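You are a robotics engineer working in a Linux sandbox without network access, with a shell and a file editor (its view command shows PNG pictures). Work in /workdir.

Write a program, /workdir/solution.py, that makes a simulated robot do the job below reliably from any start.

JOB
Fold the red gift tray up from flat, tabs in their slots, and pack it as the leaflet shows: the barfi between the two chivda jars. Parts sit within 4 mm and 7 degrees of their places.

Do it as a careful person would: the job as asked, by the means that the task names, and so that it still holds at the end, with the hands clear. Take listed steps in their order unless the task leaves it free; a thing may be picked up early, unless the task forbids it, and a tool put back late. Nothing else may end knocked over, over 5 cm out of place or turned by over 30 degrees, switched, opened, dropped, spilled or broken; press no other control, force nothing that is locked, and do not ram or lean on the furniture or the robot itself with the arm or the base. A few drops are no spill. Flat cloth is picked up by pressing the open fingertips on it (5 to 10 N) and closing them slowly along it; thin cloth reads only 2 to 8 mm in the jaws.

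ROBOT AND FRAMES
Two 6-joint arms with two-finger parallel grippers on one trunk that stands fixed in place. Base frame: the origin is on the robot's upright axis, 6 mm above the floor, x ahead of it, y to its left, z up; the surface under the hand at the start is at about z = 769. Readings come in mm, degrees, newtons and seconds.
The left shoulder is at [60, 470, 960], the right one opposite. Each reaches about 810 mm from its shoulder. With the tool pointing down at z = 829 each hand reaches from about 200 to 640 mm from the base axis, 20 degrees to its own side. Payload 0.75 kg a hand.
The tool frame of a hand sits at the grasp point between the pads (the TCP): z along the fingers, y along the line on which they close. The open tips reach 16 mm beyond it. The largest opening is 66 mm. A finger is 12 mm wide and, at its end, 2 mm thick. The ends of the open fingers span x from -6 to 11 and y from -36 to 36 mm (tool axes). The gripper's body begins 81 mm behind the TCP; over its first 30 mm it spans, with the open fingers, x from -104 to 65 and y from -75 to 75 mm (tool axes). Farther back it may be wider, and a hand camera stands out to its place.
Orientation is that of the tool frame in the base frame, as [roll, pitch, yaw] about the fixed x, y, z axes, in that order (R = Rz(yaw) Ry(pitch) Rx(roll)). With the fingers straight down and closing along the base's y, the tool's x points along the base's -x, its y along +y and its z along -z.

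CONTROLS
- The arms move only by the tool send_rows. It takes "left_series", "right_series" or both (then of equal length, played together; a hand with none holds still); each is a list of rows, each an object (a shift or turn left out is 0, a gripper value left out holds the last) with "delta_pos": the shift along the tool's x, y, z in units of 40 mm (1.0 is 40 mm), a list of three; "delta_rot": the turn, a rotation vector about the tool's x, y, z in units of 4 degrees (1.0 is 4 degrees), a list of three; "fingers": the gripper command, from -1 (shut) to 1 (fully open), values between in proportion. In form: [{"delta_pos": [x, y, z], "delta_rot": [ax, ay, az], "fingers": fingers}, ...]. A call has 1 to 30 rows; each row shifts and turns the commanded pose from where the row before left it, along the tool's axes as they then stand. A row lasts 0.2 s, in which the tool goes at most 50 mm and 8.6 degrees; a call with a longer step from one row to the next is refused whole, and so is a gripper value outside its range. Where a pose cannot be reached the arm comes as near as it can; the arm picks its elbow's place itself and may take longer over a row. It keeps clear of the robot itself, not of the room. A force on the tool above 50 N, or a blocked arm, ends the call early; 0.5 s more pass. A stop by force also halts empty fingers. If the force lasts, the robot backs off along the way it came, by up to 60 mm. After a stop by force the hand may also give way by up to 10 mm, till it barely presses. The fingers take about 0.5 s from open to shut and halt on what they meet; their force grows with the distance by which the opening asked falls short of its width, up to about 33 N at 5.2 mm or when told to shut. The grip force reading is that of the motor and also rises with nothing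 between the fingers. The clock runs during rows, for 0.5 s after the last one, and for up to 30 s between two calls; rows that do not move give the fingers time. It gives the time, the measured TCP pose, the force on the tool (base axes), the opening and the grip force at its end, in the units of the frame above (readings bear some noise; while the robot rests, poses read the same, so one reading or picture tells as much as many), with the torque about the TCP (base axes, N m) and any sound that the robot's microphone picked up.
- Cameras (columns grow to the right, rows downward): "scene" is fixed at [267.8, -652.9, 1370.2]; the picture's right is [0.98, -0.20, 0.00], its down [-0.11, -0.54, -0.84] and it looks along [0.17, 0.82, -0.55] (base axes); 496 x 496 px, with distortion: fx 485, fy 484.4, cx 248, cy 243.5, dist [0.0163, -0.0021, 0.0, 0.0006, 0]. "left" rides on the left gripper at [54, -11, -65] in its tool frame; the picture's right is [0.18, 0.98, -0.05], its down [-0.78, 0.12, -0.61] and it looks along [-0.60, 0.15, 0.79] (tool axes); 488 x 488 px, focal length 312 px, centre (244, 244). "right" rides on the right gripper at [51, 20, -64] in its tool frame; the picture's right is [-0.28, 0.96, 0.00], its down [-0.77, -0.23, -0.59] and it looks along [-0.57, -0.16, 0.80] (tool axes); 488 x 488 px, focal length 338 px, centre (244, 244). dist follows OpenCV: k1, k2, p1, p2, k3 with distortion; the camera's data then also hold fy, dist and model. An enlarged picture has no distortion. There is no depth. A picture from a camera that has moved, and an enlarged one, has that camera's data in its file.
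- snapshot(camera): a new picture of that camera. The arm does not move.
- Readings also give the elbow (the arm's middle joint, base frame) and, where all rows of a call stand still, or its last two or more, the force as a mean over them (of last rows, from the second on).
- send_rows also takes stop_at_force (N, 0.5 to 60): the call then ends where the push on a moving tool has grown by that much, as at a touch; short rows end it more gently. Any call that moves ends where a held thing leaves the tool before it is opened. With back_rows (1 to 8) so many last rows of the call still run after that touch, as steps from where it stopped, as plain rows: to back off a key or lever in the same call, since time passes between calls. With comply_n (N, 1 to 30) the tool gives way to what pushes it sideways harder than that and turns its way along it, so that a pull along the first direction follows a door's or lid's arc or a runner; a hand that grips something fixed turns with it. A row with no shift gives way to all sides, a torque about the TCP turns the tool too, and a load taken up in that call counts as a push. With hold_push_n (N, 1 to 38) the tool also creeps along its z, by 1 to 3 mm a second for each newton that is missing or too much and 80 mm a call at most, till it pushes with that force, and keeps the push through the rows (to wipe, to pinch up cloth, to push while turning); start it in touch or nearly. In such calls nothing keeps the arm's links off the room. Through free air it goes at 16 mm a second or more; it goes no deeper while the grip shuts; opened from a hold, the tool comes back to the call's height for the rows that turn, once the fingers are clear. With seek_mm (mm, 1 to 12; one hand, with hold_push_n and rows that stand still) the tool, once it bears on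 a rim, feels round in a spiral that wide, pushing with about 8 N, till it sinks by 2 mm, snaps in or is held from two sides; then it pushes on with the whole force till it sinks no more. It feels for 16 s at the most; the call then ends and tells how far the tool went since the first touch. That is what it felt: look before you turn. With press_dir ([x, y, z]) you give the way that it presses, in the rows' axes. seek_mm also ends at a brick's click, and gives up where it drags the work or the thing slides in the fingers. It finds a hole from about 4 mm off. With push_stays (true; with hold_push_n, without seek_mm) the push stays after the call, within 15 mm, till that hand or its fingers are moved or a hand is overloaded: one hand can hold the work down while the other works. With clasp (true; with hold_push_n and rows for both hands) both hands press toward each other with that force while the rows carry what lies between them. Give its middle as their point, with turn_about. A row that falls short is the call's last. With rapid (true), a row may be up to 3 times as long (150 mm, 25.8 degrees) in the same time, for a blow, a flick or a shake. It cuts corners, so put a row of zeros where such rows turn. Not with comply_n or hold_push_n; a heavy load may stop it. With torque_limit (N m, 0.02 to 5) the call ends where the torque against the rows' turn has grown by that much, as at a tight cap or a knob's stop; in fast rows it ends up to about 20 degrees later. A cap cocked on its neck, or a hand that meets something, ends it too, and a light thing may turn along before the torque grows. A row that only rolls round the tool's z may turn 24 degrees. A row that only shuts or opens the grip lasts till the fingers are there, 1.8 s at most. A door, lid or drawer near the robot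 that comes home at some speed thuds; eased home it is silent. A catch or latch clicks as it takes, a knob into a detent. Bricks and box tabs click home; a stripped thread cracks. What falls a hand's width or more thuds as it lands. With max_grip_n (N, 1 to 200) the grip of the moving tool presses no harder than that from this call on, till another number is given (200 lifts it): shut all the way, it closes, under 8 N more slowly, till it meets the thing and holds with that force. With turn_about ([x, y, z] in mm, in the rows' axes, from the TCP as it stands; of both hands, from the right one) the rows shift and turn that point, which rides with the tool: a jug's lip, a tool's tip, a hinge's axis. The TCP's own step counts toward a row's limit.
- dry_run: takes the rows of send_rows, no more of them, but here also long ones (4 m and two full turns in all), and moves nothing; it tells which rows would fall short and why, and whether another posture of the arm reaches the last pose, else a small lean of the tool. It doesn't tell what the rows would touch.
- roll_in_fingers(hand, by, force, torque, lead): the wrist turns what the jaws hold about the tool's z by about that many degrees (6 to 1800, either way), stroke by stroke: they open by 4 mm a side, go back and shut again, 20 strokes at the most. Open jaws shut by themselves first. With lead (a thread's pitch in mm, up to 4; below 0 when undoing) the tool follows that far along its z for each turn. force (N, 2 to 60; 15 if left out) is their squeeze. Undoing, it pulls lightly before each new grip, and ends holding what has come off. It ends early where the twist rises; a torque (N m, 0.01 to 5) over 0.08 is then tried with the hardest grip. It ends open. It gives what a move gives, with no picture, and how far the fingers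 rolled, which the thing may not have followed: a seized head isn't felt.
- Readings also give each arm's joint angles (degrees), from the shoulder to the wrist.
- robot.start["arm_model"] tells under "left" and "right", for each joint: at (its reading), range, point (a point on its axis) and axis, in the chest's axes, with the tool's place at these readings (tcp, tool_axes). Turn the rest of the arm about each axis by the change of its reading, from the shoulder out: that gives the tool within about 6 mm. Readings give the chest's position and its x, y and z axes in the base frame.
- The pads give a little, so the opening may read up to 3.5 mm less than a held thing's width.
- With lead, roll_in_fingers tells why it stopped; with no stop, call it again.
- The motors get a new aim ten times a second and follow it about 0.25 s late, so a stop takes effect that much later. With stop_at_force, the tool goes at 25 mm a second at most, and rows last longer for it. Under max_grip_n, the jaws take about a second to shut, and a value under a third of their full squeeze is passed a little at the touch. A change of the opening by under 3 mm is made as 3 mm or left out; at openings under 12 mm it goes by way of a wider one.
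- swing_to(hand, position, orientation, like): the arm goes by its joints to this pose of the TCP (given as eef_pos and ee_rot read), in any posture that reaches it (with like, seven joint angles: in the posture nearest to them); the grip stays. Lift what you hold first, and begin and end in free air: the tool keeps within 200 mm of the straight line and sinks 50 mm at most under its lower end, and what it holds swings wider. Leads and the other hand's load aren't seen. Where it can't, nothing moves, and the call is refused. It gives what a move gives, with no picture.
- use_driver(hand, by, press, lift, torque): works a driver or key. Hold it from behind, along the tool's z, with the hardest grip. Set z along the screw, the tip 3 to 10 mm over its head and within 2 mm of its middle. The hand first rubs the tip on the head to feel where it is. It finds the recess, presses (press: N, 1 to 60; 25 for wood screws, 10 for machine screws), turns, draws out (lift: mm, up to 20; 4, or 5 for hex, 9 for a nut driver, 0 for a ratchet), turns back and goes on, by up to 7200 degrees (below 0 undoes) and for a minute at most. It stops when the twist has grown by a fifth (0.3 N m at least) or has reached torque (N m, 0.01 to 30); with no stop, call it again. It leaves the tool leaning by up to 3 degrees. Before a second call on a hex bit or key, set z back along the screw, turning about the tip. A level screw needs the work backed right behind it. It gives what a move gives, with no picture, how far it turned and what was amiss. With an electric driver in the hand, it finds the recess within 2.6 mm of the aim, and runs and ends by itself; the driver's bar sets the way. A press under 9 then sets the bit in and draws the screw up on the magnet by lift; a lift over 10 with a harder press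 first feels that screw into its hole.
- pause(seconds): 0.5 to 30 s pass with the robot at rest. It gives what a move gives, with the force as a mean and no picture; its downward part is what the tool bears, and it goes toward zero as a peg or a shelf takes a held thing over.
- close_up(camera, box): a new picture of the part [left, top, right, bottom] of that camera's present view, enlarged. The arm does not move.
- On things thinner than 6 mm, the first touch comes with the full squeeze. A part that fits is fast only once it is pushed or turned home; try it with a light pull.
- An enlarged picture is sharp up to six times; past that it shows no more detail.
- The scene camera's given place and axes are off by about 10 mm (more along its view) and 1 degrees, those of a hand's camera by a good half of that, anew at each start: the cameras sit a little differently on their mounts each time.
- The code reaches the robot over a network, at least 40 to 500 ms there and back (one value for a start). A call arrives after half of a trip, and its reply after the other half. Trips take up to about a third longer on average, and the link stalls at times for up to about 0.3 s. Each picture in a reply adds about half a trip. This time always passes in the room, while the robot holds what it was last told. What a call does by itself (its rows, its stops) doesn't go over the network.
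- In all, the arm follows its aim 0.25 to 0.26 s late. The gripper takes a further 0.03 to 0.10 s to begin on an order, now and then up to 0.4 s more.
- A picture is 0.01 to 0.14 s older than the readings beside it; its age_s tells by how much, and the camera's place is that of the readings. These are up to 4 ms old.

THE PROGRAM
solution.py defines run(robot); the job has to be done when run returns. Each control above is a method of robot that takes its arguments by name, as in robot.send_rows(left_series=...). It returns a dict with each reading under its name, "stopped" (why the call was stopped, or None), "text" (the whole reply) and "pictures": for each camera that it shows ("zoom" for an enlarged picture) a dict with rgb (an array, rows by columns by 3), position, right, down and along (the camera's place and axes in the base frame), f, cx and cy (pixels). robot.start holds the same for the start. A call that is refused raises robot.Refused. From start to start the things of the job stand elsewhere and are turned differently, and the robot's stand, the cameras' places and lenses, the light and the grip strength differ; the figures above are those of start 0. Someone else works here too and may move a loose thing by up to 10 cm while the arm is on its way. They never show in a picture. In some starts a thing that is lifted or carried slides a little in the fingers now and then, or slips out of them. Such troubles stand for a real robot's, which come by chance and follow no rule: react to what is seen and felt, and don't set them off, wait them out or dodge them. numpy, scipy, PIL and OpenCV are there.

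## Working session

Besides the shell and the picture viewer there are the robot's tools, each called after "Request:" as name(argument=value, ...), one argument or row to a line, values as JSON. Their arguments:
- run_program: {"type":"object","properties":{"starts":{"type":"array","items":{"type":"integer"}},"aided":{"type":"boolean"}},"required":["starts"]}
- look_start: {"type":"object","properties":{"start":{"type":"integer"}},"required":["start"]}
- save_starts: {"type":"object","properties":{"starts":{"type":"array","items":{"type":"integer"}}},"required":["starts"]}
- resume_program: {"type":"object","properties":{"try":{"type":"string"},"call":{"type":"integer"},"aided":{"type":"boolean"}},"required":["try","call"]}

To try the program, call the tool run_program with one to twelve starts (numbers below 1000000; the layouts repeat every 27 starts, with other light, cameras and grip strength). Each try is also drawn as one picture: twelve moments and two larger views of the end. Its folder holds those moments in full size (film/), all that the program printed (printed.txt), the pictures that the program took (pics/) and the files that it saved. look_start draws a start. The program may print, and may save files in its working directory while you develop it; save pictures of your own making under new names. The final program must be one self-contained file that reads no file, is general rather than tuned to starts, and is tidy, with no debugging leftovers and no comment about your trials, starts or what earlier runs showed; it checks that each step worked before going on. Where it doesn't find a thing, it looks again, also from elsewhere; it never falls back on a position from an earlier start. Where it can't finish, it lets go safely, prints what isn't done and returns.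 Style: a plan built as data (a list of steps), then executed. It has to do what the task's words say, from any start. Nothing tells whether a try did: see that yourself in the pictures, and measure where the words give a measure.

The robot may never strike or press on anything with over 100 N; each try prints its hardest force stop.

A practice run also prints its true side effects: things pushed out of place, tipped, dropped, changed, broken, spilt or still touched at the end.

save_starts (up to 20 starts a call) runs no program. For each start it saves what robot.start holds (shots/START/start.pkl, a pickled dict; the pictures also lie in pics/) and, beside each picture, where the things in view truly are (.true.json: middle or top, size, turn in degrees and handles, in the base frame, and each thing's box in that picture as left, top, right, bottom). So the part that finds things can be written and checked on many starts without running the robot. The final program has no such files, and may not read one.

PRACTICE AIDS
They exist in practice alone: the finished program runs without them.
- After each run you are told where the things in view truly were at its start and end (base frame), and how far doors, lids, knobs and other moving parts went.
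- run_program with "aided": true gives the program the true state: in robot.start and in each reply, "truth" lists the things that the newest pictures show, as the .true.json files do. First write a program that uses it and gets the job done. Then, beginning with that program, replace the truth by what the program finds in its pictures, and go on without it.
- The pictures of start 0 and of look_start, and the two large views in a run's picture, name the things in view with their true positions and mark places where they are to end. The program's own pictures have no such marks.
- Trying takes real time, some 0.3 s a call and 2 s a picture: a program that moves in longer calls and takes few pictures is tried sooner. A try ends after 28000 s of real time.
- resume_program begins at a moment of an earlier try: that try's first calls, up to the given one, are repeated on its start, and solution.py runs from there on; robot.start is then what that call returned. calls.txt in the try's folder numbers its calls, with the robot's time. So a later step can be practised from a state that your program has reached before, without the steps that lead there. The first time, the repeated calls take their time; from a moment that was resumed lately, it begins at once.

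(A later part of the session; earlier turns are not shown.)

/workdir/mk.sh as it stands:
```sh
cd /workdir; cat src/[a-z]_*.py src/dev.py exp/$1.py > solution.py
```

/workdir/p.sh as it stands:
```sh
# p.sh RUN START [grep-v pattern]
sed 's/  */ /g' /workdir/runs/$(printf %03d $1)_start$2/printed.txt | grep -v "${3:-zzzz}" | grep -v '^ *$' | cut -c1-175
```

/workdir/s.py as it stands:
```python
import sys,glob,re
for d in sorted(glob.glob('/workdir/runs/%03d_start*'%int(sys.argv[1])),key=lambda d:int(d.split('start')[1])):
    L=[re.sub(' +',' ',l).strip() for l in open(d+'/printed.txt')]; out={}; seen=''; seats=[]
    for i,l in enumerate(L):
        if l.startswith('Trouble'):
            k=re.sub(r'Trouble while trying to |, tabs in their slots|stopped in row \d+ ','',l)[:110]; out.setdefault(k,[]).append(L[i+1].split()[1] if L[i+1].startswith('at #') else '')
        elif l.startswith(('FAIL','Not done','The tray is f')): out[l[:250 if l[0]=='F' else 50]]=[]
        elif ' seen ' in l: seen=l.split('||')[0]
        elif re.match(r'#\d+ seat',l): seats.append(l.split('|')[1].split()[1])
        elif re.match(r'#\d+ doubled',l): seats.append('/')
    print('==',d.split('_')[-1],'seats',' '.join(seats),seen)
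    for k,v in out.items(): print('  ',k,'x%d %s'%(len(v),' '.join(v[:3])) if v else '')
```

```bash
cd /workdir && sh p.sh 100 36 'set_down\|settle\|let_go\|^>\| look at' | head -40
```

```text
#496 t841 seen b 578 -169 11 y90.7 (e -141.8 29.9) | j 402 -196 10 (e -127.1 40.3) | j 497 -193 10 (e -90.1 -47.5) || 83b 76j 76j
#499 t851 seen b 583 -165 11 y90.3 (e -136.7 26.8) | j 498 -187 10 (e -83.9 -45.5) || 86b 71j
#501 t855 seen b 583 -166 10 y90.1 (e -137.9 26.0) || 76b
#520 t887 seen b 354 13 0 y58.2 (e -112.7 22.3) || 88b
#522 t890 seen b 355 14 0 y58.1 (e -112.3 22.1) || 91b
Trouble while trying to put the barfi in the middle: the tray is not as expected.
 at #542 [('pack', 1950), ('put_home', 1885), ('inspect', 1895), ('look', 2139), ('look', 1022)]
Trouble while trying to put the barfi in the middle: the tray was not found again.
 at #553 [('find_tray', 2056)]
Trouble while trying to put the barfi in the middle: the tray was not found again.
 at #564 [('find_tray', 2056)]
Trouble while trying to put the barfi in the middle: the tray was not found again.
 at #575 [('find_tray', 2056)]
Trouble while trying to put the barfi in the middle: the tray was not found again.
 at #586 [('find_tray', 2056)]
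Trouble while trying to put the barfi in the middle: the tray was not found again.
 at #597 [('find_tray', 2056)]
Trouble while trying to put the barfi in the middle: the tray was not found again.
 at #608 [('find_tray', 2056)]
Trouble while trying to put the barfi in the middle: the tray was not found again.
 at #619 [('find_tray', 2056)]
Trouble while trying to put the barfi in the middle: the tray was not found again.
 at #630 [('find_tray', 2056)]
Trouble while trying to put the barfi in the middle: the tray was not found again.
 at #641 [('find_tray', 2056)]
Trouble while trying to put the barfi in the middle: the tray was not found again.
 at #652 [('find_tray', 2056)]
Trouble while trying to put the barfi in the middle: the tray was not found again.
 at #663 [('find_tray', 2056)]
Trouble while trying to put the barfi in the middle: the tray was not found again.
 at #674 [('find_tray', 2056)]
Trouble while trying to put the barfi in the middle: the tray was not found again.
 at #685 [('find_tray', 2056)]
Trouble while trying to put the barfi in the middle: the tray was not found again.
 at #696 [('find_tray', 2056)]
Trouble while trying to put the barfi in the middle: the tray was not found again.
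 at #707 [('find_tray', 2056)]
Trouble while trying to put the barfi in the middle: the tray was not found again.
 at #718 [('find_tray', 2056)]
Trouble while trying to put the barfi in the middle: the tray was not found again.
```

```bash
cd /workdir && sh mk.sh e8 && cp -r src old/src_101
```

```text
(no output)
```

Request:
run_program(
  starts=[36,57,59,61,63,66],
  aided=true,
)

```text
start 36: the program ran to its end; ended at 1051 s after 611 calls; force stops 0; side effects: none; picture: runs/101_start36/film.png
truly, at the start (base frame, mm): gift tray middle [536.0, 257.0, 791.0], turned -90.0 degrees; barfi pack middle [571.0, -112.0, 816.0], turned 95.0 degrees; chivda jar middle [398.0, -152.0, 826.0], turned 54.0 degrees; chivda jar middle [492.0, -140.0, 826.0], turned -45.0 degrees; snack board middle [476.0, -141.0, 795.0], turned -74.0 degrees; gift tray right front ear middle [436.0, 122.0, 791.0], turned to 0.0 degrees (shut 90.0, open 0.0); gift tray front wall middle [435.0, 258.0, 791.0], turned to 0.0 degrees (shut 90.0, open 0.0); gift tray right outer wall middle [535.0, 117.0, 791.0], turned to 0.0 degrees (shut 90.0, open 0.0); gift tray right wall top middle [535.0, 83.0, 791.0], turned to 0.0 degrees (shut 90.0, open 0.0); gift tray right inner wall middle [535.0, 48.0, 791.0], turned to 0.0 degrees (shut 90.0, open 0.0); gift tray left front ear middle [437.0, 394.0, 791.0], turned to 0.0 degrees (shut 90.0, open 0.0); gift tray right back ear middle [635.0, 121.0, 791.0], turned to 0.0 degrees (shut 90.0, open 0.0); gift tray back wall middle [636.0, 257.0, 791.0], turned to 0.0 degrees (shut 90.0, open 0.0); gift tray left outer wall middle [536.0, 397.0, 791.0], turned to 0.0 degrees (shut 90.0, open 0.0); kitchen roll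 middle [710.0, -314.0, 905.0], turned -81.0 degrees; gift tray left wall top middle [536.0, 432.0, 791.0], turned to 0.0 degrees (shut 90.0, open 0.0)
truly, at the end (base frame, mm): gift tray middle [440.0, 209.0, 791.0], turned 103.0 degrees; barfi pack middle [441.0, 209.0, 809.0], turned -167.0 degrees; chivda jar middle [454.0, 148.0, 818.0], turned 50.0 degrees; chivda jar middle [427.0, 270.0, 818.0], turned -50.0 degrees; gift tray right wall top middle [417.0, 311.0, 854.0], turned to 93.6 degrees (shut 90.0, open 0.0); gift tray back wall middle [373.0, 193.0, 823.0], turned to 89.3 degrees (shut 90.0, open 0.0); gift tray right outer wall middle [416.0, 315.0, 823.0], turned to 89.6 degrees (shut 90.0, open 0.0); gift tray right inner wall middle [418.0, 308.0, 823.0], turned to 85.7 degrees (shut 90.0, open 0.0); gift tray left back ear middle [426.0, 98.0, 822.0], turned to 89.6 degrees (shut 90.0, open 0.0); gift tray left wall top middle [464.0, 106.0, 854.0], turned to 94.3 degrees (shut 90.0, open 0.0); gift tray front wall middle [508.0, 224.0, 823.0], turned to 89.2 degrees (shut 90.0, open 0.0); gift tray left inner wall middle [463.0, 110.0, 823.0], turned to 85.1 degrees (shut 90.0, open 0.0); gift tray left outer wall middle [464.0, 103.0, 823.0], turned to 89.6 degrees (shut 90.0, open 0.0); snack board middle [476.0, -141.0, 795.0], turned -74.0 degrees; gift tray left front ear middle [501.0, 115.0, 822.0], turned to 89.6 degrees (shut 90.0, open 0.0)
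truly, parts that move: gift tray right front ear turns from 90 (shut) to 0 (open) degrees: 0 at the start, -19.3 to 133.4 on the way, 89.6 at the end; gift tray front wall turns from 90 (shut) to 0 (open) degrees: 0 at the start, 0 to 144.3 on the way, 89.2 at the end; gift tray right outer wall turns from 90 (shut) to 0 (open) degrees: 0 at the start, -0.1 to 90.5 on the way, 89.6 at the end; gift tray right wall top turns from 90 (shut) to 0 (open) degrees: 0 at the start, -1.1 to 95.1 on the way, 93.6 at the end; gift tray right inner wall turns from 90 (shut) to 0 (open) degrees: 0 at the start, -0.1 to 140.7 on the way, 85.7 at the end; gift tray left front ear turns from 90 (shut) to 0 (open) degrees: 0 at the start, -19.3 to 132.9 on the way, 89.6 at the end; gift tray right back ear turns from 90 (shut) to 0 (open) degrees: 0 at the start, -14.7 to 122.1 on the way, 89.6 at the end; gift tray back wall turns from 90 (shut) to 0 (open) degrees: 0 at the start, 0 to 143.2 on the way, 89.3 at the end

start 57: the program ran to its end; ended at 979 s after 548 calls; force stops 0; side effects: none; picture: runs/101_start57/film.png
truly, at the start (base frame, mm): gift tray middle [374.0, 204.0, 729.0], turned -81.0 degrees; barfi pack middle [502.0, -153.0, 754.0], turned -178.0 degrees; chivda jar middle [320.0, -140.0, 764.0], turned 36.0 degrees; chivda jar middle [393.0, -166.0, 764.0], turned -110.0 degrees; gift tray front wall middle [275.0, 187.0, 729.0], turned to 0.0 degrees (shut 90.0, open 0.0); gift tray right front ear middle [299.0, 53.0, 729.0], turned to 0.0 degrees (shut 90.0, open 0.0); gift tray right outer wall middle [397.0, 66.0, 729.0], turned to 0.0 degrees (shut 90.0, open 0.0); gift tray right wall top middle [403.0, 31.0, 729.0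], turned to 0.0 degrees (shut 90.0, open 0.0); snack board middle [395.0, -151.0, 733.0], turned -95.0 degrees; gift tray right inner wall middle [408.0, -3.0, 729.0], turned to 0.0 degrees (shut 90.0, open 0.0); gift tray back wall middle [474.0, 220.0, 729.0], turned to 0.0 degrees (shut 90.0, open 0.0); gift tray right back ear middle [494.0, 86.0, 729.0], turned to 0.0 degrees (shut 90.0, open 0.0); gift tray left front ear middle [254.0, 322.0, 729.0], turned to 0.0 degrees (shut 90.0, open 0.0); gift tray left outer wall middle [352.0, 342.0, 729.0], turned to 0.0 degrees (shut 90.0, open 0.0); gift tray left wall top middle [346.0, 376.0, 729.0], turned to 0.0 degrees (shut 90.0, open 0.0); gift tray left back ear middle [450.0, 354.0, 729.0], turned to 0.0 degrees (shut 90.0, open 0.0)
truly, at the end (base frame, mm): gift tray middle [350.0, 245.0, 729.0], turned 83.0 degrees; barfi pack middle [350.0, 245.0, 747.0], turned 173.0 degrees; chivda jar middle [357.0, 307.0, 756.0], turned 5.0 degrees; chivda jar middle [343.0, 184.0, 756.0], turned -6.0 degrees; gift tray left wall top middle [338.0, 141.0, 792.0], turned to 94.2 degrees (shut 90.0, open 0.0); gift tray back wall middle [281.0, 253.0, 761.0], turned to 89.1 degrees (shut 90.0, open 0.0); gift tray left outer wall middle [337.0, 137.0, 761.0], turned to 89.6 degrees (shut 90.0, open 0.0); gift tray left inner wall middle [338.0, 145.0, 761.0], turned to 85.2 degrees (shut 90.0, open 0.0); gift tray left front ear middle [376.0, 136.0, 760.0], turned to 89.6 degrees (shut 90.0, open 0.0); gift tray right wall top middle [363.0, 350.0, 792.0], turned to 93.8 degrees (shut 90.0, open 0.0); gift tray right inner wall middle [362.0, 346.0, 761.0], turned to 85.5 degrees (shut 90.0, open 0.0); gift tray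 right outer wall middle [363.0, 353.0, 761.0], turned to 89.6 degrees (shut 90.0, open 0.0); snack board middle [395.0, -151.0, 733.0], turned -95.0 degrees; gift tray front wall middle [419.0, 237.0, 761.0], turned to 89.1 degrees (shut 90.0, open 0.0)
truly, parts that move: gift tray front wall turns from 90 (shut) to 0 (open) degrees: 0 at the start, 0 to 144 on the way, 89.1 at the end; gift tray right front ear turns from 90 (shut) to 0 (open) degrees: 0 at the start, -19.2 to 134.6 on the way, 89.6 at the end; gift tray right outer wall turns from 90 (shut) to 0 (open) degrees: 0 at the start, -0.1 to 90.5 on the way, 89.6 at the end; gift tray right wall top turns from 90 (shut) to 0 (open) degrees: 0 at the start, -0.2 to 95.1 on the way, 93.8 at the end; gift tray right inner wall turns from 90 (shut) to 0 (open) degrees: 0 at the start, 0 to 138.7 on the way, 85.5 at the end; gift tray back wall turns from 90 (shut) to 0 (open) degrees: 0 at the start, 0 to 143.3 on the way, 89.1 at the end; gift tray right back ear turns from 90 (shut) to 0 (open) degrees: 0 at the start, -17.9 to 132.9 on the way, 89.6 at the end; gift tray left front ear turns from 90 (shut) to 0 (open) degrees: 0 at the start, -19.2 to 133.3 on the way, 89.6 at the end

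start 59: the program ran to its end; ended at 1242 s after 546 calls; force stops 0; side effects: none; picture: runs/101_start59/film.png
truly, at the start (base frame, mm): gift tray middle [470.0, 201.0, 740.0], turned -126.0 degrees; barfi pack middle [539.0, -169.0, 765.0], turned -174.0 degrees; chivda jar middle [369.0, -225.0, 775.0], turned -156.0 degrees; chivda jar middle [463.0, -217.0, 775.0], turned -34.0 degrees; snack board middle [468.0, -204.0, 744.0], turned -86.0 degrees; gift tray right front ear middle [310.0, 149.0, 740.0], turned to 0.0 degrees (shut 90.0, open 0.0); gift tray right inner wall middle [348.0, 31.0, 740.0], turned to 0.0 degrees (shut 90.0, open 0.0); gift tray right wall top middle [368.0, 59.0, 740.0], turned to 0.0 degrees (shut 90.0, open 0.0); gift tray right outer wall middle [388.0, 88.0, 740.0], turned to 0.0 degrees (shut 90.0, open 0.0); gift tray right back ear middle [471.0, 33.0, 740.0], turned to 0.0 degrees (shut 90.0, open 0.0); kitchen roll middle [672.0, -399.0, 854.0], turned -83.0 degrees; gift tray front wall middle [388.0, 260.0, 740.0], turned to 0.0 degrees (shut 90.0, open 0.0); gift tray back wall middle [552.0, 143.0, 740.0], turned to 0.0 degrees (shut 90.0, open 0.0)
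truly, at the end (base frame, mm): gift tray middle [382.0, 153.0, 740.0], turned 99.0 degrees; barfi pack middle [539.0, -169.0, 765.0], turned -174.0 degrees; chivda jar middle [369.0, -225.0, 775.0], turned -156.0 degrees; chivda jar middle [463.0, -217.0, 775.0], turned -34.0 degrees; gift tray right back ear middle [324.0, 260.0, 771.0], turned to 71.3 degrees (shut 90.0, open 0.0); gift tray right inner wall middle [348.0, 359.0, 747.0], turned to 12.9 degrees (shut 90.0, open 0.0); gift tray right wall top middle [354.0, 326.0, 740.0], turned to -0.0 degrees (shut 90.0, open 0.0); snack board middle [468.0, -204.0, 744.0], turned -86.0 degrees; gift tray right outer wall middle [359.0, 292.0, 740.0], turned to 0.0 degrees (shut 90.0, open 0.0); gift tray right front ear middle [404.0, 257.0, 771.0], turned to 102.3 degrees (shut 90.0, open 0.0); gift tray back wall middle [313.0, 142.0, 772.0], turned to 89.6 degrees (shut 90.0, open 0.0); kitchen roll middle [672.0, -399.0, 854.0], turned -83.0 degrees
truly, parts that move: gift tray right front ear turns from 90 (shut) to 0 (open) degrees: 0 at the start, -20.4 to 171.9 on the way, 102.3 at the end; gift tray right inner wall turns from 90 (shut) to 0 (open) degrees: 0 at the start, 0 to 40.8 on the way, 12.9 at the end; gift tray right wall top turns from 90 (shut) to 0 (open) degrees: 0 at the start, -0.3 to 1.1 on the way, -0 at the end; gift tray right outer wall turns from 90 (shut) to 0 (open) degrees: 0 at the start, -0.1 to 1.2 on the way, 0 at the end; gift tray right back ear turns from 90 (shut) to 0 (open) degrees: 0 at the start, -15.5 to 124 on the way, 71.3 at the end; gift tray front wall turns from 90 (shut) to 0 (open) degrees: 0 at the start, 0 to 144.2 on the way, 89.1 at the end; gift tray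 back wall turns from 90 (shut) to 0 (open) degrees: 0 at the start, 0 to 144.2 on the way, 89.6 at the end; gift tray left front ear turns from 90 (shut) to 0 (open) degrees: 0 at the start, -20.4 to 133 on the way, 89.6 at the end

start 61: the program ran to its end; ended at 1089 s after 526 calls; force stops 0; side effects: none; picture: runs/101_start61/film.png
truly, at the start (base frame, mm): gift tray middle [423.0, 322.0, 777.0], turned -89.0 degrees; barfi pack middle [606.0, -58.0, 802.0], turned 19.0 degrees; chivda jar middle [440.0, 0.0, 811.0], turned 123.0 degrees; chivda jar middle [505.0, -27.0, 811.0], turned 100.0 degrees; gift tray front wall middle [322.0, 320.0, 777.0], turned to 0.0 degrees (shut 90.0, open 0.0); gift tray right front ear middle [327.0, 184.0, 777.0], turned to 0.0 degrees (shut 90.0, open 0.0); gift tray right outer wall middle [426.0, 182.0, 777.0], turned to 0.0 degrees (shut 90.0, open 0.0); gift tray right wall top middle [427.0, 147.0, 777.0], turned to 0.0 degrees (shut 90.0, open 0.0); gift tray back wall middle [524.0, 325.0, 777.0], turned to 0.0 degrees (shut 90.0, open 0.0); gift tray left front ear middle [320.0, 456.0, 777.0], turned to 0.0 degrees (shut 90.0, open 0.0); gift tray left outer wall middle [420.0, 462.0, 777.0], turned to 0.0 degrees (shut 90.0, open 0.0); gift tray right inner wall middle [428.0, 113.0, 777.0], turned to 0.0 degrees (shut 90.0, open 0.0); gift tray right back ear middle [525.0, 188.0, 777.0], turned to 0.0 degrees (shut 90.0, open 0.0); gift tray left wall top middle [419.0, 497.0, 777.0], turned to 0.0 degrees (shut 90.0, open 0.0); gift tray left back ear middle [519.0, 461.0, 777.0], turned to 0.0 degrees (shut 90.0, open 0.0); gift tray left inner wall middle [418.0, 531.0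, 777.0], turned to 0.0 degrees (shut 90.0, open 0.0)
truly, at the end (base frame, mm): gift tray middle [364.0, 273.0, 777.0], turned 64.0 degrees; barfi pack middle [363.0, 273.0, 795.0], turned 154.0 degrees; chivda jar middle [391.0, 327.0, 804.0], turned -167.0 degrees; chivda jar middle [337.0, 219.0, 804.0], turned 99.0 degrees; gift tray back wall middle [302.0, 303.0, 809.0], turned to 89.1 degrees (shut 90.0, open 0.0); gift tray right wall top middle [410.0, 367.0, 840.0], turned to 93.7 degrees (shut 90.0, open 0.0); gift tray right outer wall middle [412.0, 370.0, 809.0], turned to 89.6 degrees (shut 90.0, open 0.0); gift tray right inner wall middle [409.0, 364.0, 809.0], turned to 85.6 degrees (shut 90.0, open 0.0)
truly, parts that move: gift tray front wall turns from 90 (shut) to 0 (open) degrees: 0 at the start, 0 to 146.3 on the way, 89.1 at the end; gift tray right front ear turns from 90 (shut) to 0 (open) degrees: 0 at the start, -26 to 141 on the way, 89.6 at the end; gift tray right outer wall turns from 90 (shut) to 0 (open) degrees: 0 at the start, -0.1 to 90.5 on the way, 89.6 at the end; gift tray right wall top turns from 90 (shut) to 0 (open) degrees: 0 at the start, -0.6 to 95.1 on the way, 93.7 at the end; gift tray back wall turns from 90 (shut) to 0 (open) degrees: 0 at the start, 0 to 144.5 on the way, 89.1 at the end; gift tray left front ear turns from 90 (shut) to 0 (open) degrees: 0 at the start, -26 to 139.8 on the way, 89.6 at the end; gift tray left outer wall turns from 90 (shut) to 0 (open) degrees: 0 at the start, -0.1 to 93.6 on the way, 89.6 at the end; gift tray right inner wall turns from 90 (shut) to 0 (open) degrees: 0 at the start, 0 to 138.4 on the way, 85.6 at the end

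start 63: the program ran to its end; ended at 1187 s after 639 calls; force stops 0; side effects: none; picture: runs/101_start63/film.png
truly, at the start (base frame, mm): gift tray middle [535.0, 258.0, 791.0], turned -90.0 degrees; barfi pack middle [571.0, -112.0, 816.0], turned 95.0 degrees; chivda jar middle [398.0, -152.0, 826.0], turned 54.0 degrees; chivda jar middle [492.0, -140.0, 826.0], turned -45.0 degrees; snack board middle [476.0, -141.0, 795.0], turned -74.0 degrees; gift tray right front ear middle [436.0, 122.0, 791.0], turned to 0.0 degrees (shut 90.0, open 0.0); gift tray right inner wall middle [535.0, 48.0, 791.0], turned to 0.0 degrees (shut 90.0, open 0.0); gift tray front wall middle [435.0, 258.0, 791.0], turned to 0.0 degrees (shut 90.0, open 0.0); gift tray right wall top middle [535.0, 83.0, 791.0], turned to 0.0 degrees (shut 90.0, open 0.0); kitchen roll middle [710.0, -314.0, 905.0], turned -81.0 degrees; gift tray right outer wall middle [535.0, 118.0, 791.0], turned to 0.0 degrees (shut 90.0, open 0.0); gift tray left front ear middle [436.0, 394.0, 791.0], turned to 0.0 degrees (shut 90.0, open 0.0); gift tray right back ear middle [634.0, 121.0, 791.0], turned to 0.0 degrees (shut 90.0, open 0.0)
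truly, at the end (base frame, mm): gift tray middle [427.0, 201.0, 791.0], turned 68.0 degrees; barfi pack middle [427.0, 200.0, 809.0], turned -22.0 degrees; chivda jar middle [405.0, 144.0, 818.0], turned 45.0 degrees; chivda jar middle [451.0, 258.0, 818.0], turned -55.0 degrees; gift tray back wall middle [362.0, 227.0, 823.0], turned to 89.1 degrees (shut 90.0, open 0.0); gift tray right back ear middle [430.0, 313.0, 822.0], turned to 89.6 degrees (shut 90.0, open 0.0); gift tray right wall top middle [466.0, 299.0, 854.0], turned to 93.6 degrees (shut 90.0, open 0.0); gift tray right outer wall middle [467.0, 302.0, 823.0], turned to 89.6 degrees (shut 90.0, open 0.0); gift tray right inner wall middle [464.0, 296.0, 823.0], turned to 85.7 degrees (shut 90.0, open 0.0); gift tray left back ear middle [352.0, 118.0, 822.0], turned to 89.6 degrees (shut 90.0, open 0.0); gift tray right front ear middle [501.0, 285.0, 822.0], turned to 89.6 degrees (shut 90.0, open 0.0); snack board middle [476.0, -141.0, 795.0], turned -73.0 degrees; gift tray left wall top middle [387.0, 104.0, 854.0], turned to 94.8 degrees (shut 90.0, open 0.0); gift tray left inner wall middle [389.0, 107.0, 823.0], turned to 84.6 degrees (shut 90.0, open 0.0); gift tray left outer wall middle [386.0, 101.0, 823.0], turned to 89.6 degrees (shut 90.0, open 0.0); gift tray front wall middle [491.0, 176.0, 823.0], turned to 89.2 degrees (shut 90.0, open 0.0)
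truly, parts that move: gift tray right front ear turns from 90 (shut) to 0 (open) degrees: 0 at the start, -25.2 to 166.1 on the way, 89.6 at the end; gift tray right inner wall turns from 90 (shut) to 0 (open) degrees: 0 at the start, -0.1 to 133.9 on the way, 85.7 at the end; gift tray front wall turns from 90 (shut) to 0 (open) degrees: 0 at the start, 0 to 146 on the way, 89.2 at the end; gift tray right wall top turns from 90 (shut) to 0 (open) degrees: 0 at the start, -0.4 to 95.1 on the way, 93.6 at the end; gift tray right outer wall turns from 90 (shut) to 0 (open) degrees: 0 at the start, -0.1 to 90.5 on the way, 89.6 at the end; gift tray left front ear turns from 90 (shut) to 0 (open) degrees: 0 at the start, -25.2 to 133.1 on the way, 89.6 at the end; gift tray right back ear turns from 90 (shut) to 0 (open) degrees: 0 at the start, -12 to 126.2 on the way, 89.6 at the end; gift tray left outer wall turns from 90 (shut) to 0 (open) degrees: 0 at the start, -0.1 to 95.4 on the way, 89.6 at the end

start 66: the program ran to its end; ended at 1302 s after 756 calls; force stops 0; side effects: none; picture: runs/101_start66/film.png
truly, at the start (base frame, mm): gift tray middle [523.0, 208.0, 794.0], turned -72.0 degrees; barfi pack middle [663.0, -115.0, 818.0], turned -134.0 degrees; chivda jar middle [460.0, -116.0, 828.0], turned 102.0 degrees; chivda jar middle [566.0, -144.0, 828.0], turned -145.0 degrees; gift tray front wall middle [428.0, 176.0, 794.0], turned to 0.0 degrees (shut 90.0, open 0.0); gift tray left front ear middle [386.0, 305.0, 794.0], turned to 0.0 degrees (shut 90.0, open 0.0); gift tray right front ear middle [472.0, 47.0, 794.0], turned to 0.0 degrees (shut 90.0, open 0.0); gift tray left outer wall middle [479.0, 340.0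, 794.0], turned to 0.0 degrees (shut 90.0, open 0.0); gift tray left wall top middle [468.0, 373.0, 794.0], turned to 0.0 degrees (shut 90.0, open 0.0); gift tray right outer wall middle [568.0, 75.0, 794.0], turned to 0.0 degrees (shut 90.0, open 0.0); gift tray left inner wall middle [457.0, 406.0, 794.0], turned to 0.0 degrees (shut 90.0, open 0.0); snack board middle [558.0, -133.0, 797.0], turned -89.0 degrees; gift tray right wall top middle [579.0, 42.0, 794.0], turned to 0.0 degrees (shut 90.0, open 0.0); gift tray back wall middle [619.0, 239.0, 794.0], turned to 0.0 degrees (shut 90.0, open 0.0); gift tray left back ear middle [574.0, 368.0, 794.0], turned to 0.0 degrees (shut 90.0, open 0.0); gift tray right inner wall middle [590.0, 9.0, 794.0], turned to 0.0 degrees (shut 90.0, open 0.0)
truly, at the end (base frame, mm): gift tray middle [382.0, 230.0, 794.0], turned 105.0 degrees; barfi pack middle [381.0, 230.0, 811.0], turned -165.0 degrees; chivda jar middle [366.0, 289.0, 821.0], turned 87.0 degrees; chivda jar middle [398.0, 171.0, 821.0], turned -148.0 degrees; gift tray back wall middle [315.0, 212.0, 825.0], turned to 89.4 degrees (shut 90.0, open 0.0); gift tray left back ear middle [372.0, 118.0, 824.0], turned to 89.6 degrees (shut 90.0, open 0.0); gift tray right wall top middle [355.0, 331.0, 856.0], turned to 93.6 degrees (shut 90.0, open 0.0); gift tray left wall top middle [409.0, 128.0, 856.0], turned to 94.3 degrees (shut 90.0, open 0.0); gift tray right inner wall middle [356.0, 328.0, 825.0], turned to 85.7 degrees (shut 90.0, open 0.0); gift tray right outer wall middle [354.0, 334.0, 825.0], turned to 89.6 degrees (shut 90.0, open 0.0); gift tray left inner wall middle [408.0, 132.0, 825.0], turned to 85.0 degrees (shut 90.0, open 0.0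); gift tray left outer wall middle [410.0, 125.0, 825.0], turned to 89.6 degrees (shut 90.0, open 0.0); gift tray left front ear middle [446.0, 138.0, 824.0], turned to 89.6 degrees (shut 90.0, open 0.0); gift tray front wall middle [449.0, 248.0, 825.0], turned to 89.2 degrees (shut 90.0, open 0.0)
truly, parts that move: gift tray front wall turns from 90 (shut) to 0 (open) degrees: 0 at the start, 0 to 142.5 on the way, 89.2 at the end; gift tray left front ear turns from 90 (shut) to 0 (open) degrees: 0 at the start, -16.5 to 133.3 on the way, 89.6 at the end; gift tray right front ear turns from 90 (shut) to 0 (open) degrees: 0 at the start, -16.5 to 132.8 on the way, 89.6 at the end; gift tray left outer wall turns from 90 (shut) to 0 (open) degrees: 0 at the start, -0.1 to 94.9 on the way, 89.6 at the end; gift tray left wall top turns from 90 (shut) to 0 (open) degrees: 0 at the start, -1.2 to 95.3 on the way, 94.3 at the end; gift tray right outer wall turns from 90 (shut) to 0 (open) degrees: 0 at the start, -0.1 to 90.5 on the way, 89.6 at the end; gift tray left inner wall turns from 90 (shut) to 0 (open) degrees: 0 at the start, 0 to 122.3 on the way, 85 at the end; gift tray right wall top turns from 90 (shut) to 0 (open) degrees: 0 at the start, -1.2 to 94.9 on the way, 93.6 at the end
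```

```bash
cd /workdir && python3 s.py 101
```

```text
== start36 seats / 70 81 95 / 95 95 #609 t1045 seen b in -0.1 -0.5 y89.8 (e 0.1 0.5) | j in -62.6 0.6 (e 0.0 0.5) | j in 62.3 0.4 (e -0.1 1.5) 
   The tray is folded and packed. 
== start57 seats / 91 95 / 93 95 #546 t973 seen b in 0.1 0.2 y89.4 (e 0.1 0.2) | j in -61.3 0.5 (e 0.1 1.0) | j in 61.8 0.6 (e -0.6 0.0) 
   The tray is folded and packed. 
== start59 seats / 95 95 
   Not done: close the other end, tabs in their slots 
== start61 seats / 92 95 / 95 95 #524 t1080 seen b in -0.4 -0.0 y90.8 (e 0.0 -0.9) | j in -60.6 0.2 (e -0.2 -0.4) | j in 61.6 -0.1 (e 1.3 0.5) 
   The tray is folded and packed. 
== start63 seats / 70 90 95 / 95 95 #637 t1181 seen b in -1.6 -1.1 y90.1 (e -0.7 -0.8) | j in -60.1 -0.5 (e 1.0 0.5) | j in 61.7 -1.1 (e -0.2 -0.2) 
   The tray is folded and packed. 
== start66 seats / 95 95 / 59 / 60 / / / 95 95 #754 t1295 seen b in 0.4 0.9 y90.2 (e 0.1 -0.0) | j in 61.3 0.4 (e 0.1 0.3) | j in -60.9 -0.2 (e 0.2 0.0) 
   close the other end: the finger has missed the rim. x3 #401 #455 #540
   close the other end: the left hand was stopped: (left hand): the arm was blocked (hand on something outside);  x1 #501
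   The tray is folded and packed. 
```

```bash
cd /workdir && sh p.sh 101 59 'set_down\|settle\|let_go\|^ at' | tail -120
```

```text
> find the flat tray and calibrate on it
left -0.0 0.1 -0.4 0.7 -0.3 2.3 -1.7 -7.3 0.2 0.1 0.2 0.0 0.0 0.0 0.0 16.6 8
right 0.2 -0.0 0.0 -1.8 0.9 0.4 2.6 -0.2 -1.3 -0.2 0.1 0.0 1.4 2.7 0.2 2.0 4
#48 t82 cal at 472 200 54 | 0 0 0 0 0 0 0 0 0 0 0 0 | ex 0 || err 0.0 0.0 0.0 0.0 | 0 0 0 0 0 0 0 0 0 0 0 0
> bring the tray within reach
 glance 0.96 0.00 0.6 0.0
#61 t103 look at 422 281 51 | -1 1 1 1 2 -1 0 0 0 0 0 0 | ex 97 1 97 1 97 1 97 1 97 1 97 1 97 1 97 1 97 1 || err -0.0 -1.0 0.0 -0.6 | 0 0 0 0 0 0 0 0 0 0 0 0
> raise one long wall half way
 glance 0.88 0.02 0.3 0.0
 pin -2.9 -3.5 3.3 62.0 0.4 -> -3.0 3.3 60.1 1.0 10.2
#76 t143 look at 417 286 49 | -1 20 2 2 0 -1 -1 0 0 0 0 -1 | ex 98 1 98 1 || err -0.2 -0.8 0.0 -0.1 | 0 20 1 1 0 0 0 0 0 0 0 0
> raise one long wall half way
 glance 0.98 0.01 0.6 0.1
#88 t171 look at 413 287 50 | -2 27 1 3 1 0 0 0 1 2 0 -4 | ex 98 1 98 1 || err 0.7 -0.6 0.0 0.1 | 0 30 1 1 0 0 0 0 0 0 0 0
> raise one long wall half way
 glance 0.97 0.01 2.0 0.4
 STOPPED stopped in row 22 (left hand): the held thing left the tool; the commanded pose is now the measured one
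#99 t199 look at 413 285 51 | -2 54 1 1 3 -1 0 0 0 3 0 -6 | ex 97 1 97 1 || err 0.3 -0.3 0.0 -0.6 | 0 56 1 1 0 0 0 0 0 0 0 0
> raise the other long wall
 glance 0.97 0.01 0.8 0.1
 pin -2.8 -3.2 3.4 62.3 1.0 -> -3.4 3.3 59.7 1.4 10.7
#113 t231 look at 419 284 52 | 22 53 -2 1 5 -1 0 0 0 3 0 -6 | ex 98 1 98 1 || err 0.6 -1.0 0.0 -0.7 | 20 55 1 1 0 0 0 0 0 0 0 0
> raise the other long wall
 glance 0.98 0.00 1.5 0.1
#125 t259 look at 424 279 53 | 41 53 -1 1 5 -1 0 0 1 3 0 -7 | ex 98 1 98 1 || err 0.3 0.1 0.0 -0.3 | 40 55 1 1 0 0 0 0 0 0 0 0
> raise the other long wall
 glance 0.98 0.00 0.5 0.0
#137 t289 look at 424 279 53 | 64 53 0 1 3 -1 0 0 1 2 0 -5 | ex 98 1 98 1 || err 0.3 -0.5 0.0 -0.1 | 64 55 1 1 0 0 0 0 0 0 0 0
> raise the other long wall
 glance 0.98 0.01 0.7 0.1
#150 t321 look at 423 278 53 | 78 53 -7 1 -4 -1 0 0 1 2 0 -5 | ex 98 2 98 2 || err 0.9 -0.2 0.0 -0.8 | 78 55 -7 1 -7 0 0 0 0 0 0 0
> raise the first long wall fully
 glance 0.98 0.01 2.0 0.3
 STOPPED stopped in row 13 (left hand): the held thing left the tool; the commanded pose is now the measured one
#162 t351 look at 418 281 54 | 67 72 -8 -1 -4 -2 0 0 1 3 0 -6 | ex 98 1 98 1 || err 0.0 0.3 0.0 -0.5 | 67 73 -7 -1 -7 -1 0 0 0 0 0 0
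> raise the first long wall fully
 glance 0.97 0.02 0.9 0.1
#175 t385 look at 415 283 54 | 67 80 -8 -1 -4 -3 0 0 1 3 0 -7 | ex 97 1 97 1 || err -0.1 -0.8 0.0 -0.3 | 67 81 -7 -1 -7 -1 0 0 0 0 0 0
> bring the tray within reach
 glance 0.97 0.01 0.7 0.1
#185 t407 look at 407 245 64 | 78 80 -7 -2 -7 -2 0 0 1 1 0 -3 | ex 99 2 || err -0.2 -0.2 0.0 -0.7 | 78 80 -7 -1 -7 -1 0 0 0 0 0 0
> crease the inner wall
 glance 0.92 0.00 0.5 0.0
 pin -2.1 -2.4 3.4 63.3 1.0 -> -2.3 3.3 60.3 0.9 10.4
#199 t436 look at 410 243 66 | 78 80 -7 -2 -7 -2 1 0 4 0 0 -1 | ex 98 2 99 2 || err -0.6 -0.5 0.0 -0.4 | 78 80 -7 -1 -7 -1 0 0 12 0 0 0
> crease the inner wall
 glance 0.88 0.01 0.7 0.2
 pin -2.5 -2.8 3.4 62.9 0.9 -> -2.7 3.4 57.8 1.1 7.9
#213 t464 look at 413 241 67 | 78 80 -7 -2 -7 -2 0 0 21 -1 0 0 | ex 99 2 99 2 || err 0.1 -0.6 0.0 -0.2 | 78 80 -7 -1 -7 -1 0 0 24 0 0 0
> hold the tray down
 glance 0.98 0.02 0.2 0.0
> fold an ear in
#229 t499 look at 411 239 67 | 78 80 77 -2 -7 -1 0 0 22 -1 0 0 | ex 98 2 87 3 || err 0.7 -1.1 0.0 0.1 | 78 80 74 -1 -7 -1 0 0 24 0 0 0
> fold an ear in
#239 t523 look at 411 239 67 | 78 78 76 77 -7 -1 0 0 23 -1 0 0 | ex 98 1 85 3 || err 0.1 -0.4 0.0 0.0 | 78 78 74 74 -7 -1 0 0 24 0 0 0
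> stand the end flap up
#245 upright 45 | 90 0 36 ( 73 76 90 90 ) | tips 81.4 1.1 105.8 / 83.0 1.1 107.0 F 2 2 -5 w 2.0 20.9 tray 0 0 2
#250 t553 look at 411 238 67 | 73 75 75 77 -7 -1 44 3 44 -1 0 0 | ex 99 2 87 2 66 16 || err -0.1 -0.4 0.0 0.0 | 73 76 74 74 -7 -1 46 0 44 0 0 0
> close one end, tabs in their slots
#256 curled | 95 11 84 ( 73 75 105 107 ) | tips 58.9 0.2 65.3 / 106.9 -0.1 47.1 F 7 -3 10 w 51.3 0.2 tray 0 0 0
#267 doubled | 90 54 122 ( 83 83 90 90 ) | tips 96.8 4.7 19.1 / 108.8 4.6 17.0 F 3 -6 -1 w 12.1 20.7 tray 0 0 0
#270 climbed | 90 59 120 ( 83 83 90 90 ) | tips 96.5 0.3 37.8 / 103.2 -43.6 79.2 F -10 -4 -6 w 60.7 1.4 tray 1 -1 0
 HEARD click, click
#280 seat 15 52 | 90 95 85 ( 86 86 90 90 ) | tips 94.9 3.8 32.1 / 101.9 -44.3 65.0 F -12 -1 35 w 58.7 12.0 tray 1 -1 0
#290 seat 6 52 | 90 95 85 ( 87 87 90 90 ) | tips 94.3 4.0 31.9 / 102.6 -43.8 64.9 F -5 3 41 w 58.7 12.9 tray 1 -1 0
#298 t646 look at 410 232 66 | 88 88 90 90 -8 -2 90 90 90 -1 0 2 | ex 95 3 98 2 91 4 || err -0.7 -1.2 0.0 -0.6 | 87 88 90 90 -7 -1 90 94 86 0 1 0
> turn to the other end
> bring the tray within reach
 glance 0.96 0.01 1.0 0.0
#309 t674 look at 398 154 107 | 88 90 -1 -7 90 90 0 0 2 90 90 90 | ex 99 2 || err 0.7 -0.1 0.0 -0.1 | 88 89 -1 -7 90 90 1 1 0 90 94 86
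> crease the inner wall
 glance 0.92 0.00 0.1 0.1
 pin -2.3 -1.8 3.1 63.7 0.8 -> -1.9 2.9 60.7 0.6 10.1
#322 t700 look at 400 154 107 | 88 90 -1 -7 90 90 -2 0 18 90 90 90 | ex 99 2 99 2 || err 1.1 -0.1 0.0 -0.6 | 88 89 -1 -7 90 90 0 0 13 90 94 86
> hold the tray down
 glance 0.98 0.02 0.1 0.0
> fold an ear in
#341 t740 look at 397 156 101 | 89 90 81 -7 90 90 -1 0 17 90 90 90 | ex 98 2 93 2 || err 1.0 -0.7 0.0 -0.3 | 90 89 71 -6 90 90 0 0 13 90 94 86
> fold an ear in
#351 t765 look at 395 157 101 | 90 90 84 -11 90 90 -1 0 16 90 90 90 | ex 80 4 98 4 || err 1.0 -0.5 0.0 -0.3 | 90 89 71 74 90 90 0 0 13 90 94 86
> fold an ear in
#361 t789 look at 395 156 101 | 90 90 83 -13 90 90 -1 0 16 90 90 90 | ex 81 4 98 4 || err 0.7 0.1 0.0 -0.4 | 90 89 71 87 90 90 0 0 13 90 94 86
> fold an ear in
#371 t813 look at 395 156 100 | 90 89 82 -15 90 90 -1 0 16 90 90 90 | ex 80 4 98 4 || err 0.7 -0.0 0.0 -0.6 | 90 89 71 92 90 90 0 0 13 90 94 86
> fold an ear in
#381 t837 look at 394 157 100 | 90 90 83 -15 90 90 -1 0 16 90 90 90 | ex 80 4 98 4 || err 0.8 -0.5 0.0 -0.6 | 90 89 71 95 90 90 0 0 13 90 94 86
> fold an ear in
#391 t862 look at 395 156 100 | 90 90 82 -16 90 90 -1 0 16 90 90 90 | ex 81 4 98 4 || err 0.4 -0.6 0.0 -0.7 | 90 89 71 98 90 90 0 0 13 90 94 86
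> fold an ear in
#401 t887 look at 394 157 100 | 90 89 83 -17 90 90 -1 0 16 90 90 90 | ex 80 4 96 4 || err 0.9 -0.3 0.0 0.2 | 90 89 71 99 90 90 0 0 13 90 94 86
> fold an ear in
#411 t911 look at 394 156 100 | 90 89 83 -17 90 90 -1 0 16 90 90 90 | ex 79 4 97 4 || err 0.7 0.2 0.0 0.1 | 90 89 71 100 90 90 0 0 13 90 94 86
> fold an ear in
#421 t936 look at 394 157 100 | 90 90 83 -17 90 90 -1 0 16 90 90 90 | ex 80 4 97 4 || err 0.9 -0.2 0.0 0.1 | 90 89 71 101 90 90 0 0 13 90 94 86
> fold an ear in
#431 t960 look at 394 157 100 | 90 90 83 -17 90 90 -1 0 16 90 90 90 | ex 79 4 97 4 || err 1.1 0.2 0.0 0.0 | 90 89 71 102 90 90 0 0 13 90 94 86
> fold an ear in
#441 t985 look at 394 157 100 | 90 90 84 -17 90 90 -1 0 16 90 90 90 | ex 78 4 96 4 || err 1.0 -0.7 0.0 -0.1 | 90 89 71 102 90 90 0 0 13 90 94 86
> fold an ear in
#451 t1009 look at 394 157 100 | 90 90 84 -17 90 90 -1 0 16 90 90 90 | ex 81 4 97 4 || err 0.8 -0.6 0.0 -0.2 | 90 89 71 102 90 90 0 0 13 90 94 86
> fold an ear in
#461 t1034 look at 393 157 100 | 90 90 84 -17 90 90 -1 0 16 90 90 90 | ex 81 4 97 4 || err 1.3 -0.4 0.0 -0.2 | 90 89 71 102 90 90 0 0 13 90 94 86
> fold an ear in
#471 t1058 look at 393 157 100 | 90 90 84 -17 90 90 -1 0 16 90 90 90 | ex 79 4 96 4 || err 0.9 -0.2 0.0 -0.4 | 90 89 71 102 90 90 0 0 13 90 94 86
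> fold an ear in
#481 t1083 look at 393 157 100 | 90 90 84 -18 90 90 -1 0 16 90 90 90 | ex 79 4 97 4 || err 1.4 -0.0 0.0 -0.4 | 90 89 71 102 90 90 0 0 13 90 94 86
> fold an ear in
#491 t1107 look at 393 157 100 | 90 90 84 -18 90 90 -1 0 16 90 90 90 | ex 80 4 97 4 || err 0.9 0.0 0.0 -0.5 | 90 89 71 102 90 90 0 0 13 90 94 86
> fold an ear in
#501 t1132 look at 393 156 99 | 90 90 83 -18 90 90 -1 0 16 90 90 90 | ex 80 4 97 4 || err 0.8 0.1 0.0 -0.6 | 90 89 71 102 90 90 0 0 13 90 94 86
> fold an ear in
#511 t1156 look at 393 156 99 | 90 90 82 -18 90 90 -1 0 16 90 90 90 | ex 81 4 97 4 || err 0.4 -0.8 0.0 -0.6 | 90 89 71 102 90 90 0 0 13 90 94 86
> fold an ear in
#521 t1181 look at 392 156 99 | 90 90 82 -18 90 90 -1 0 16 90 90 90 | ex 80 4 97 4 || err 0.7 -0.5 0.0 0.3 | 90 89 71 102 90 90 0 0 13 90 94 86
> fold an ear in
#531 t1205 look at 392 156 99 | 90 90 82 -18 90 90 -1 0 16 90 90 90 | ex 81 4 97 4 || err 0.4 -0.4 0.0 0.2 | 90 89 71 102 90 90 0 0 13 90 94 86
> fold an ear in
#541 t1230 look at 392 156 99 | 90 90 83 -18 90 90 -1 0 16 90 90 90 | ex 80 4 97 4 || err 1.6 -0.5 0.0 0.2 | 90 89 71 102 90 90 0 0 13 90 94 86
Not done: close the other end, tabs in their slots; bring the tray within reach; put the barfi in the middle; put a jar on one side; put a jar on the other side; have all thre
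```

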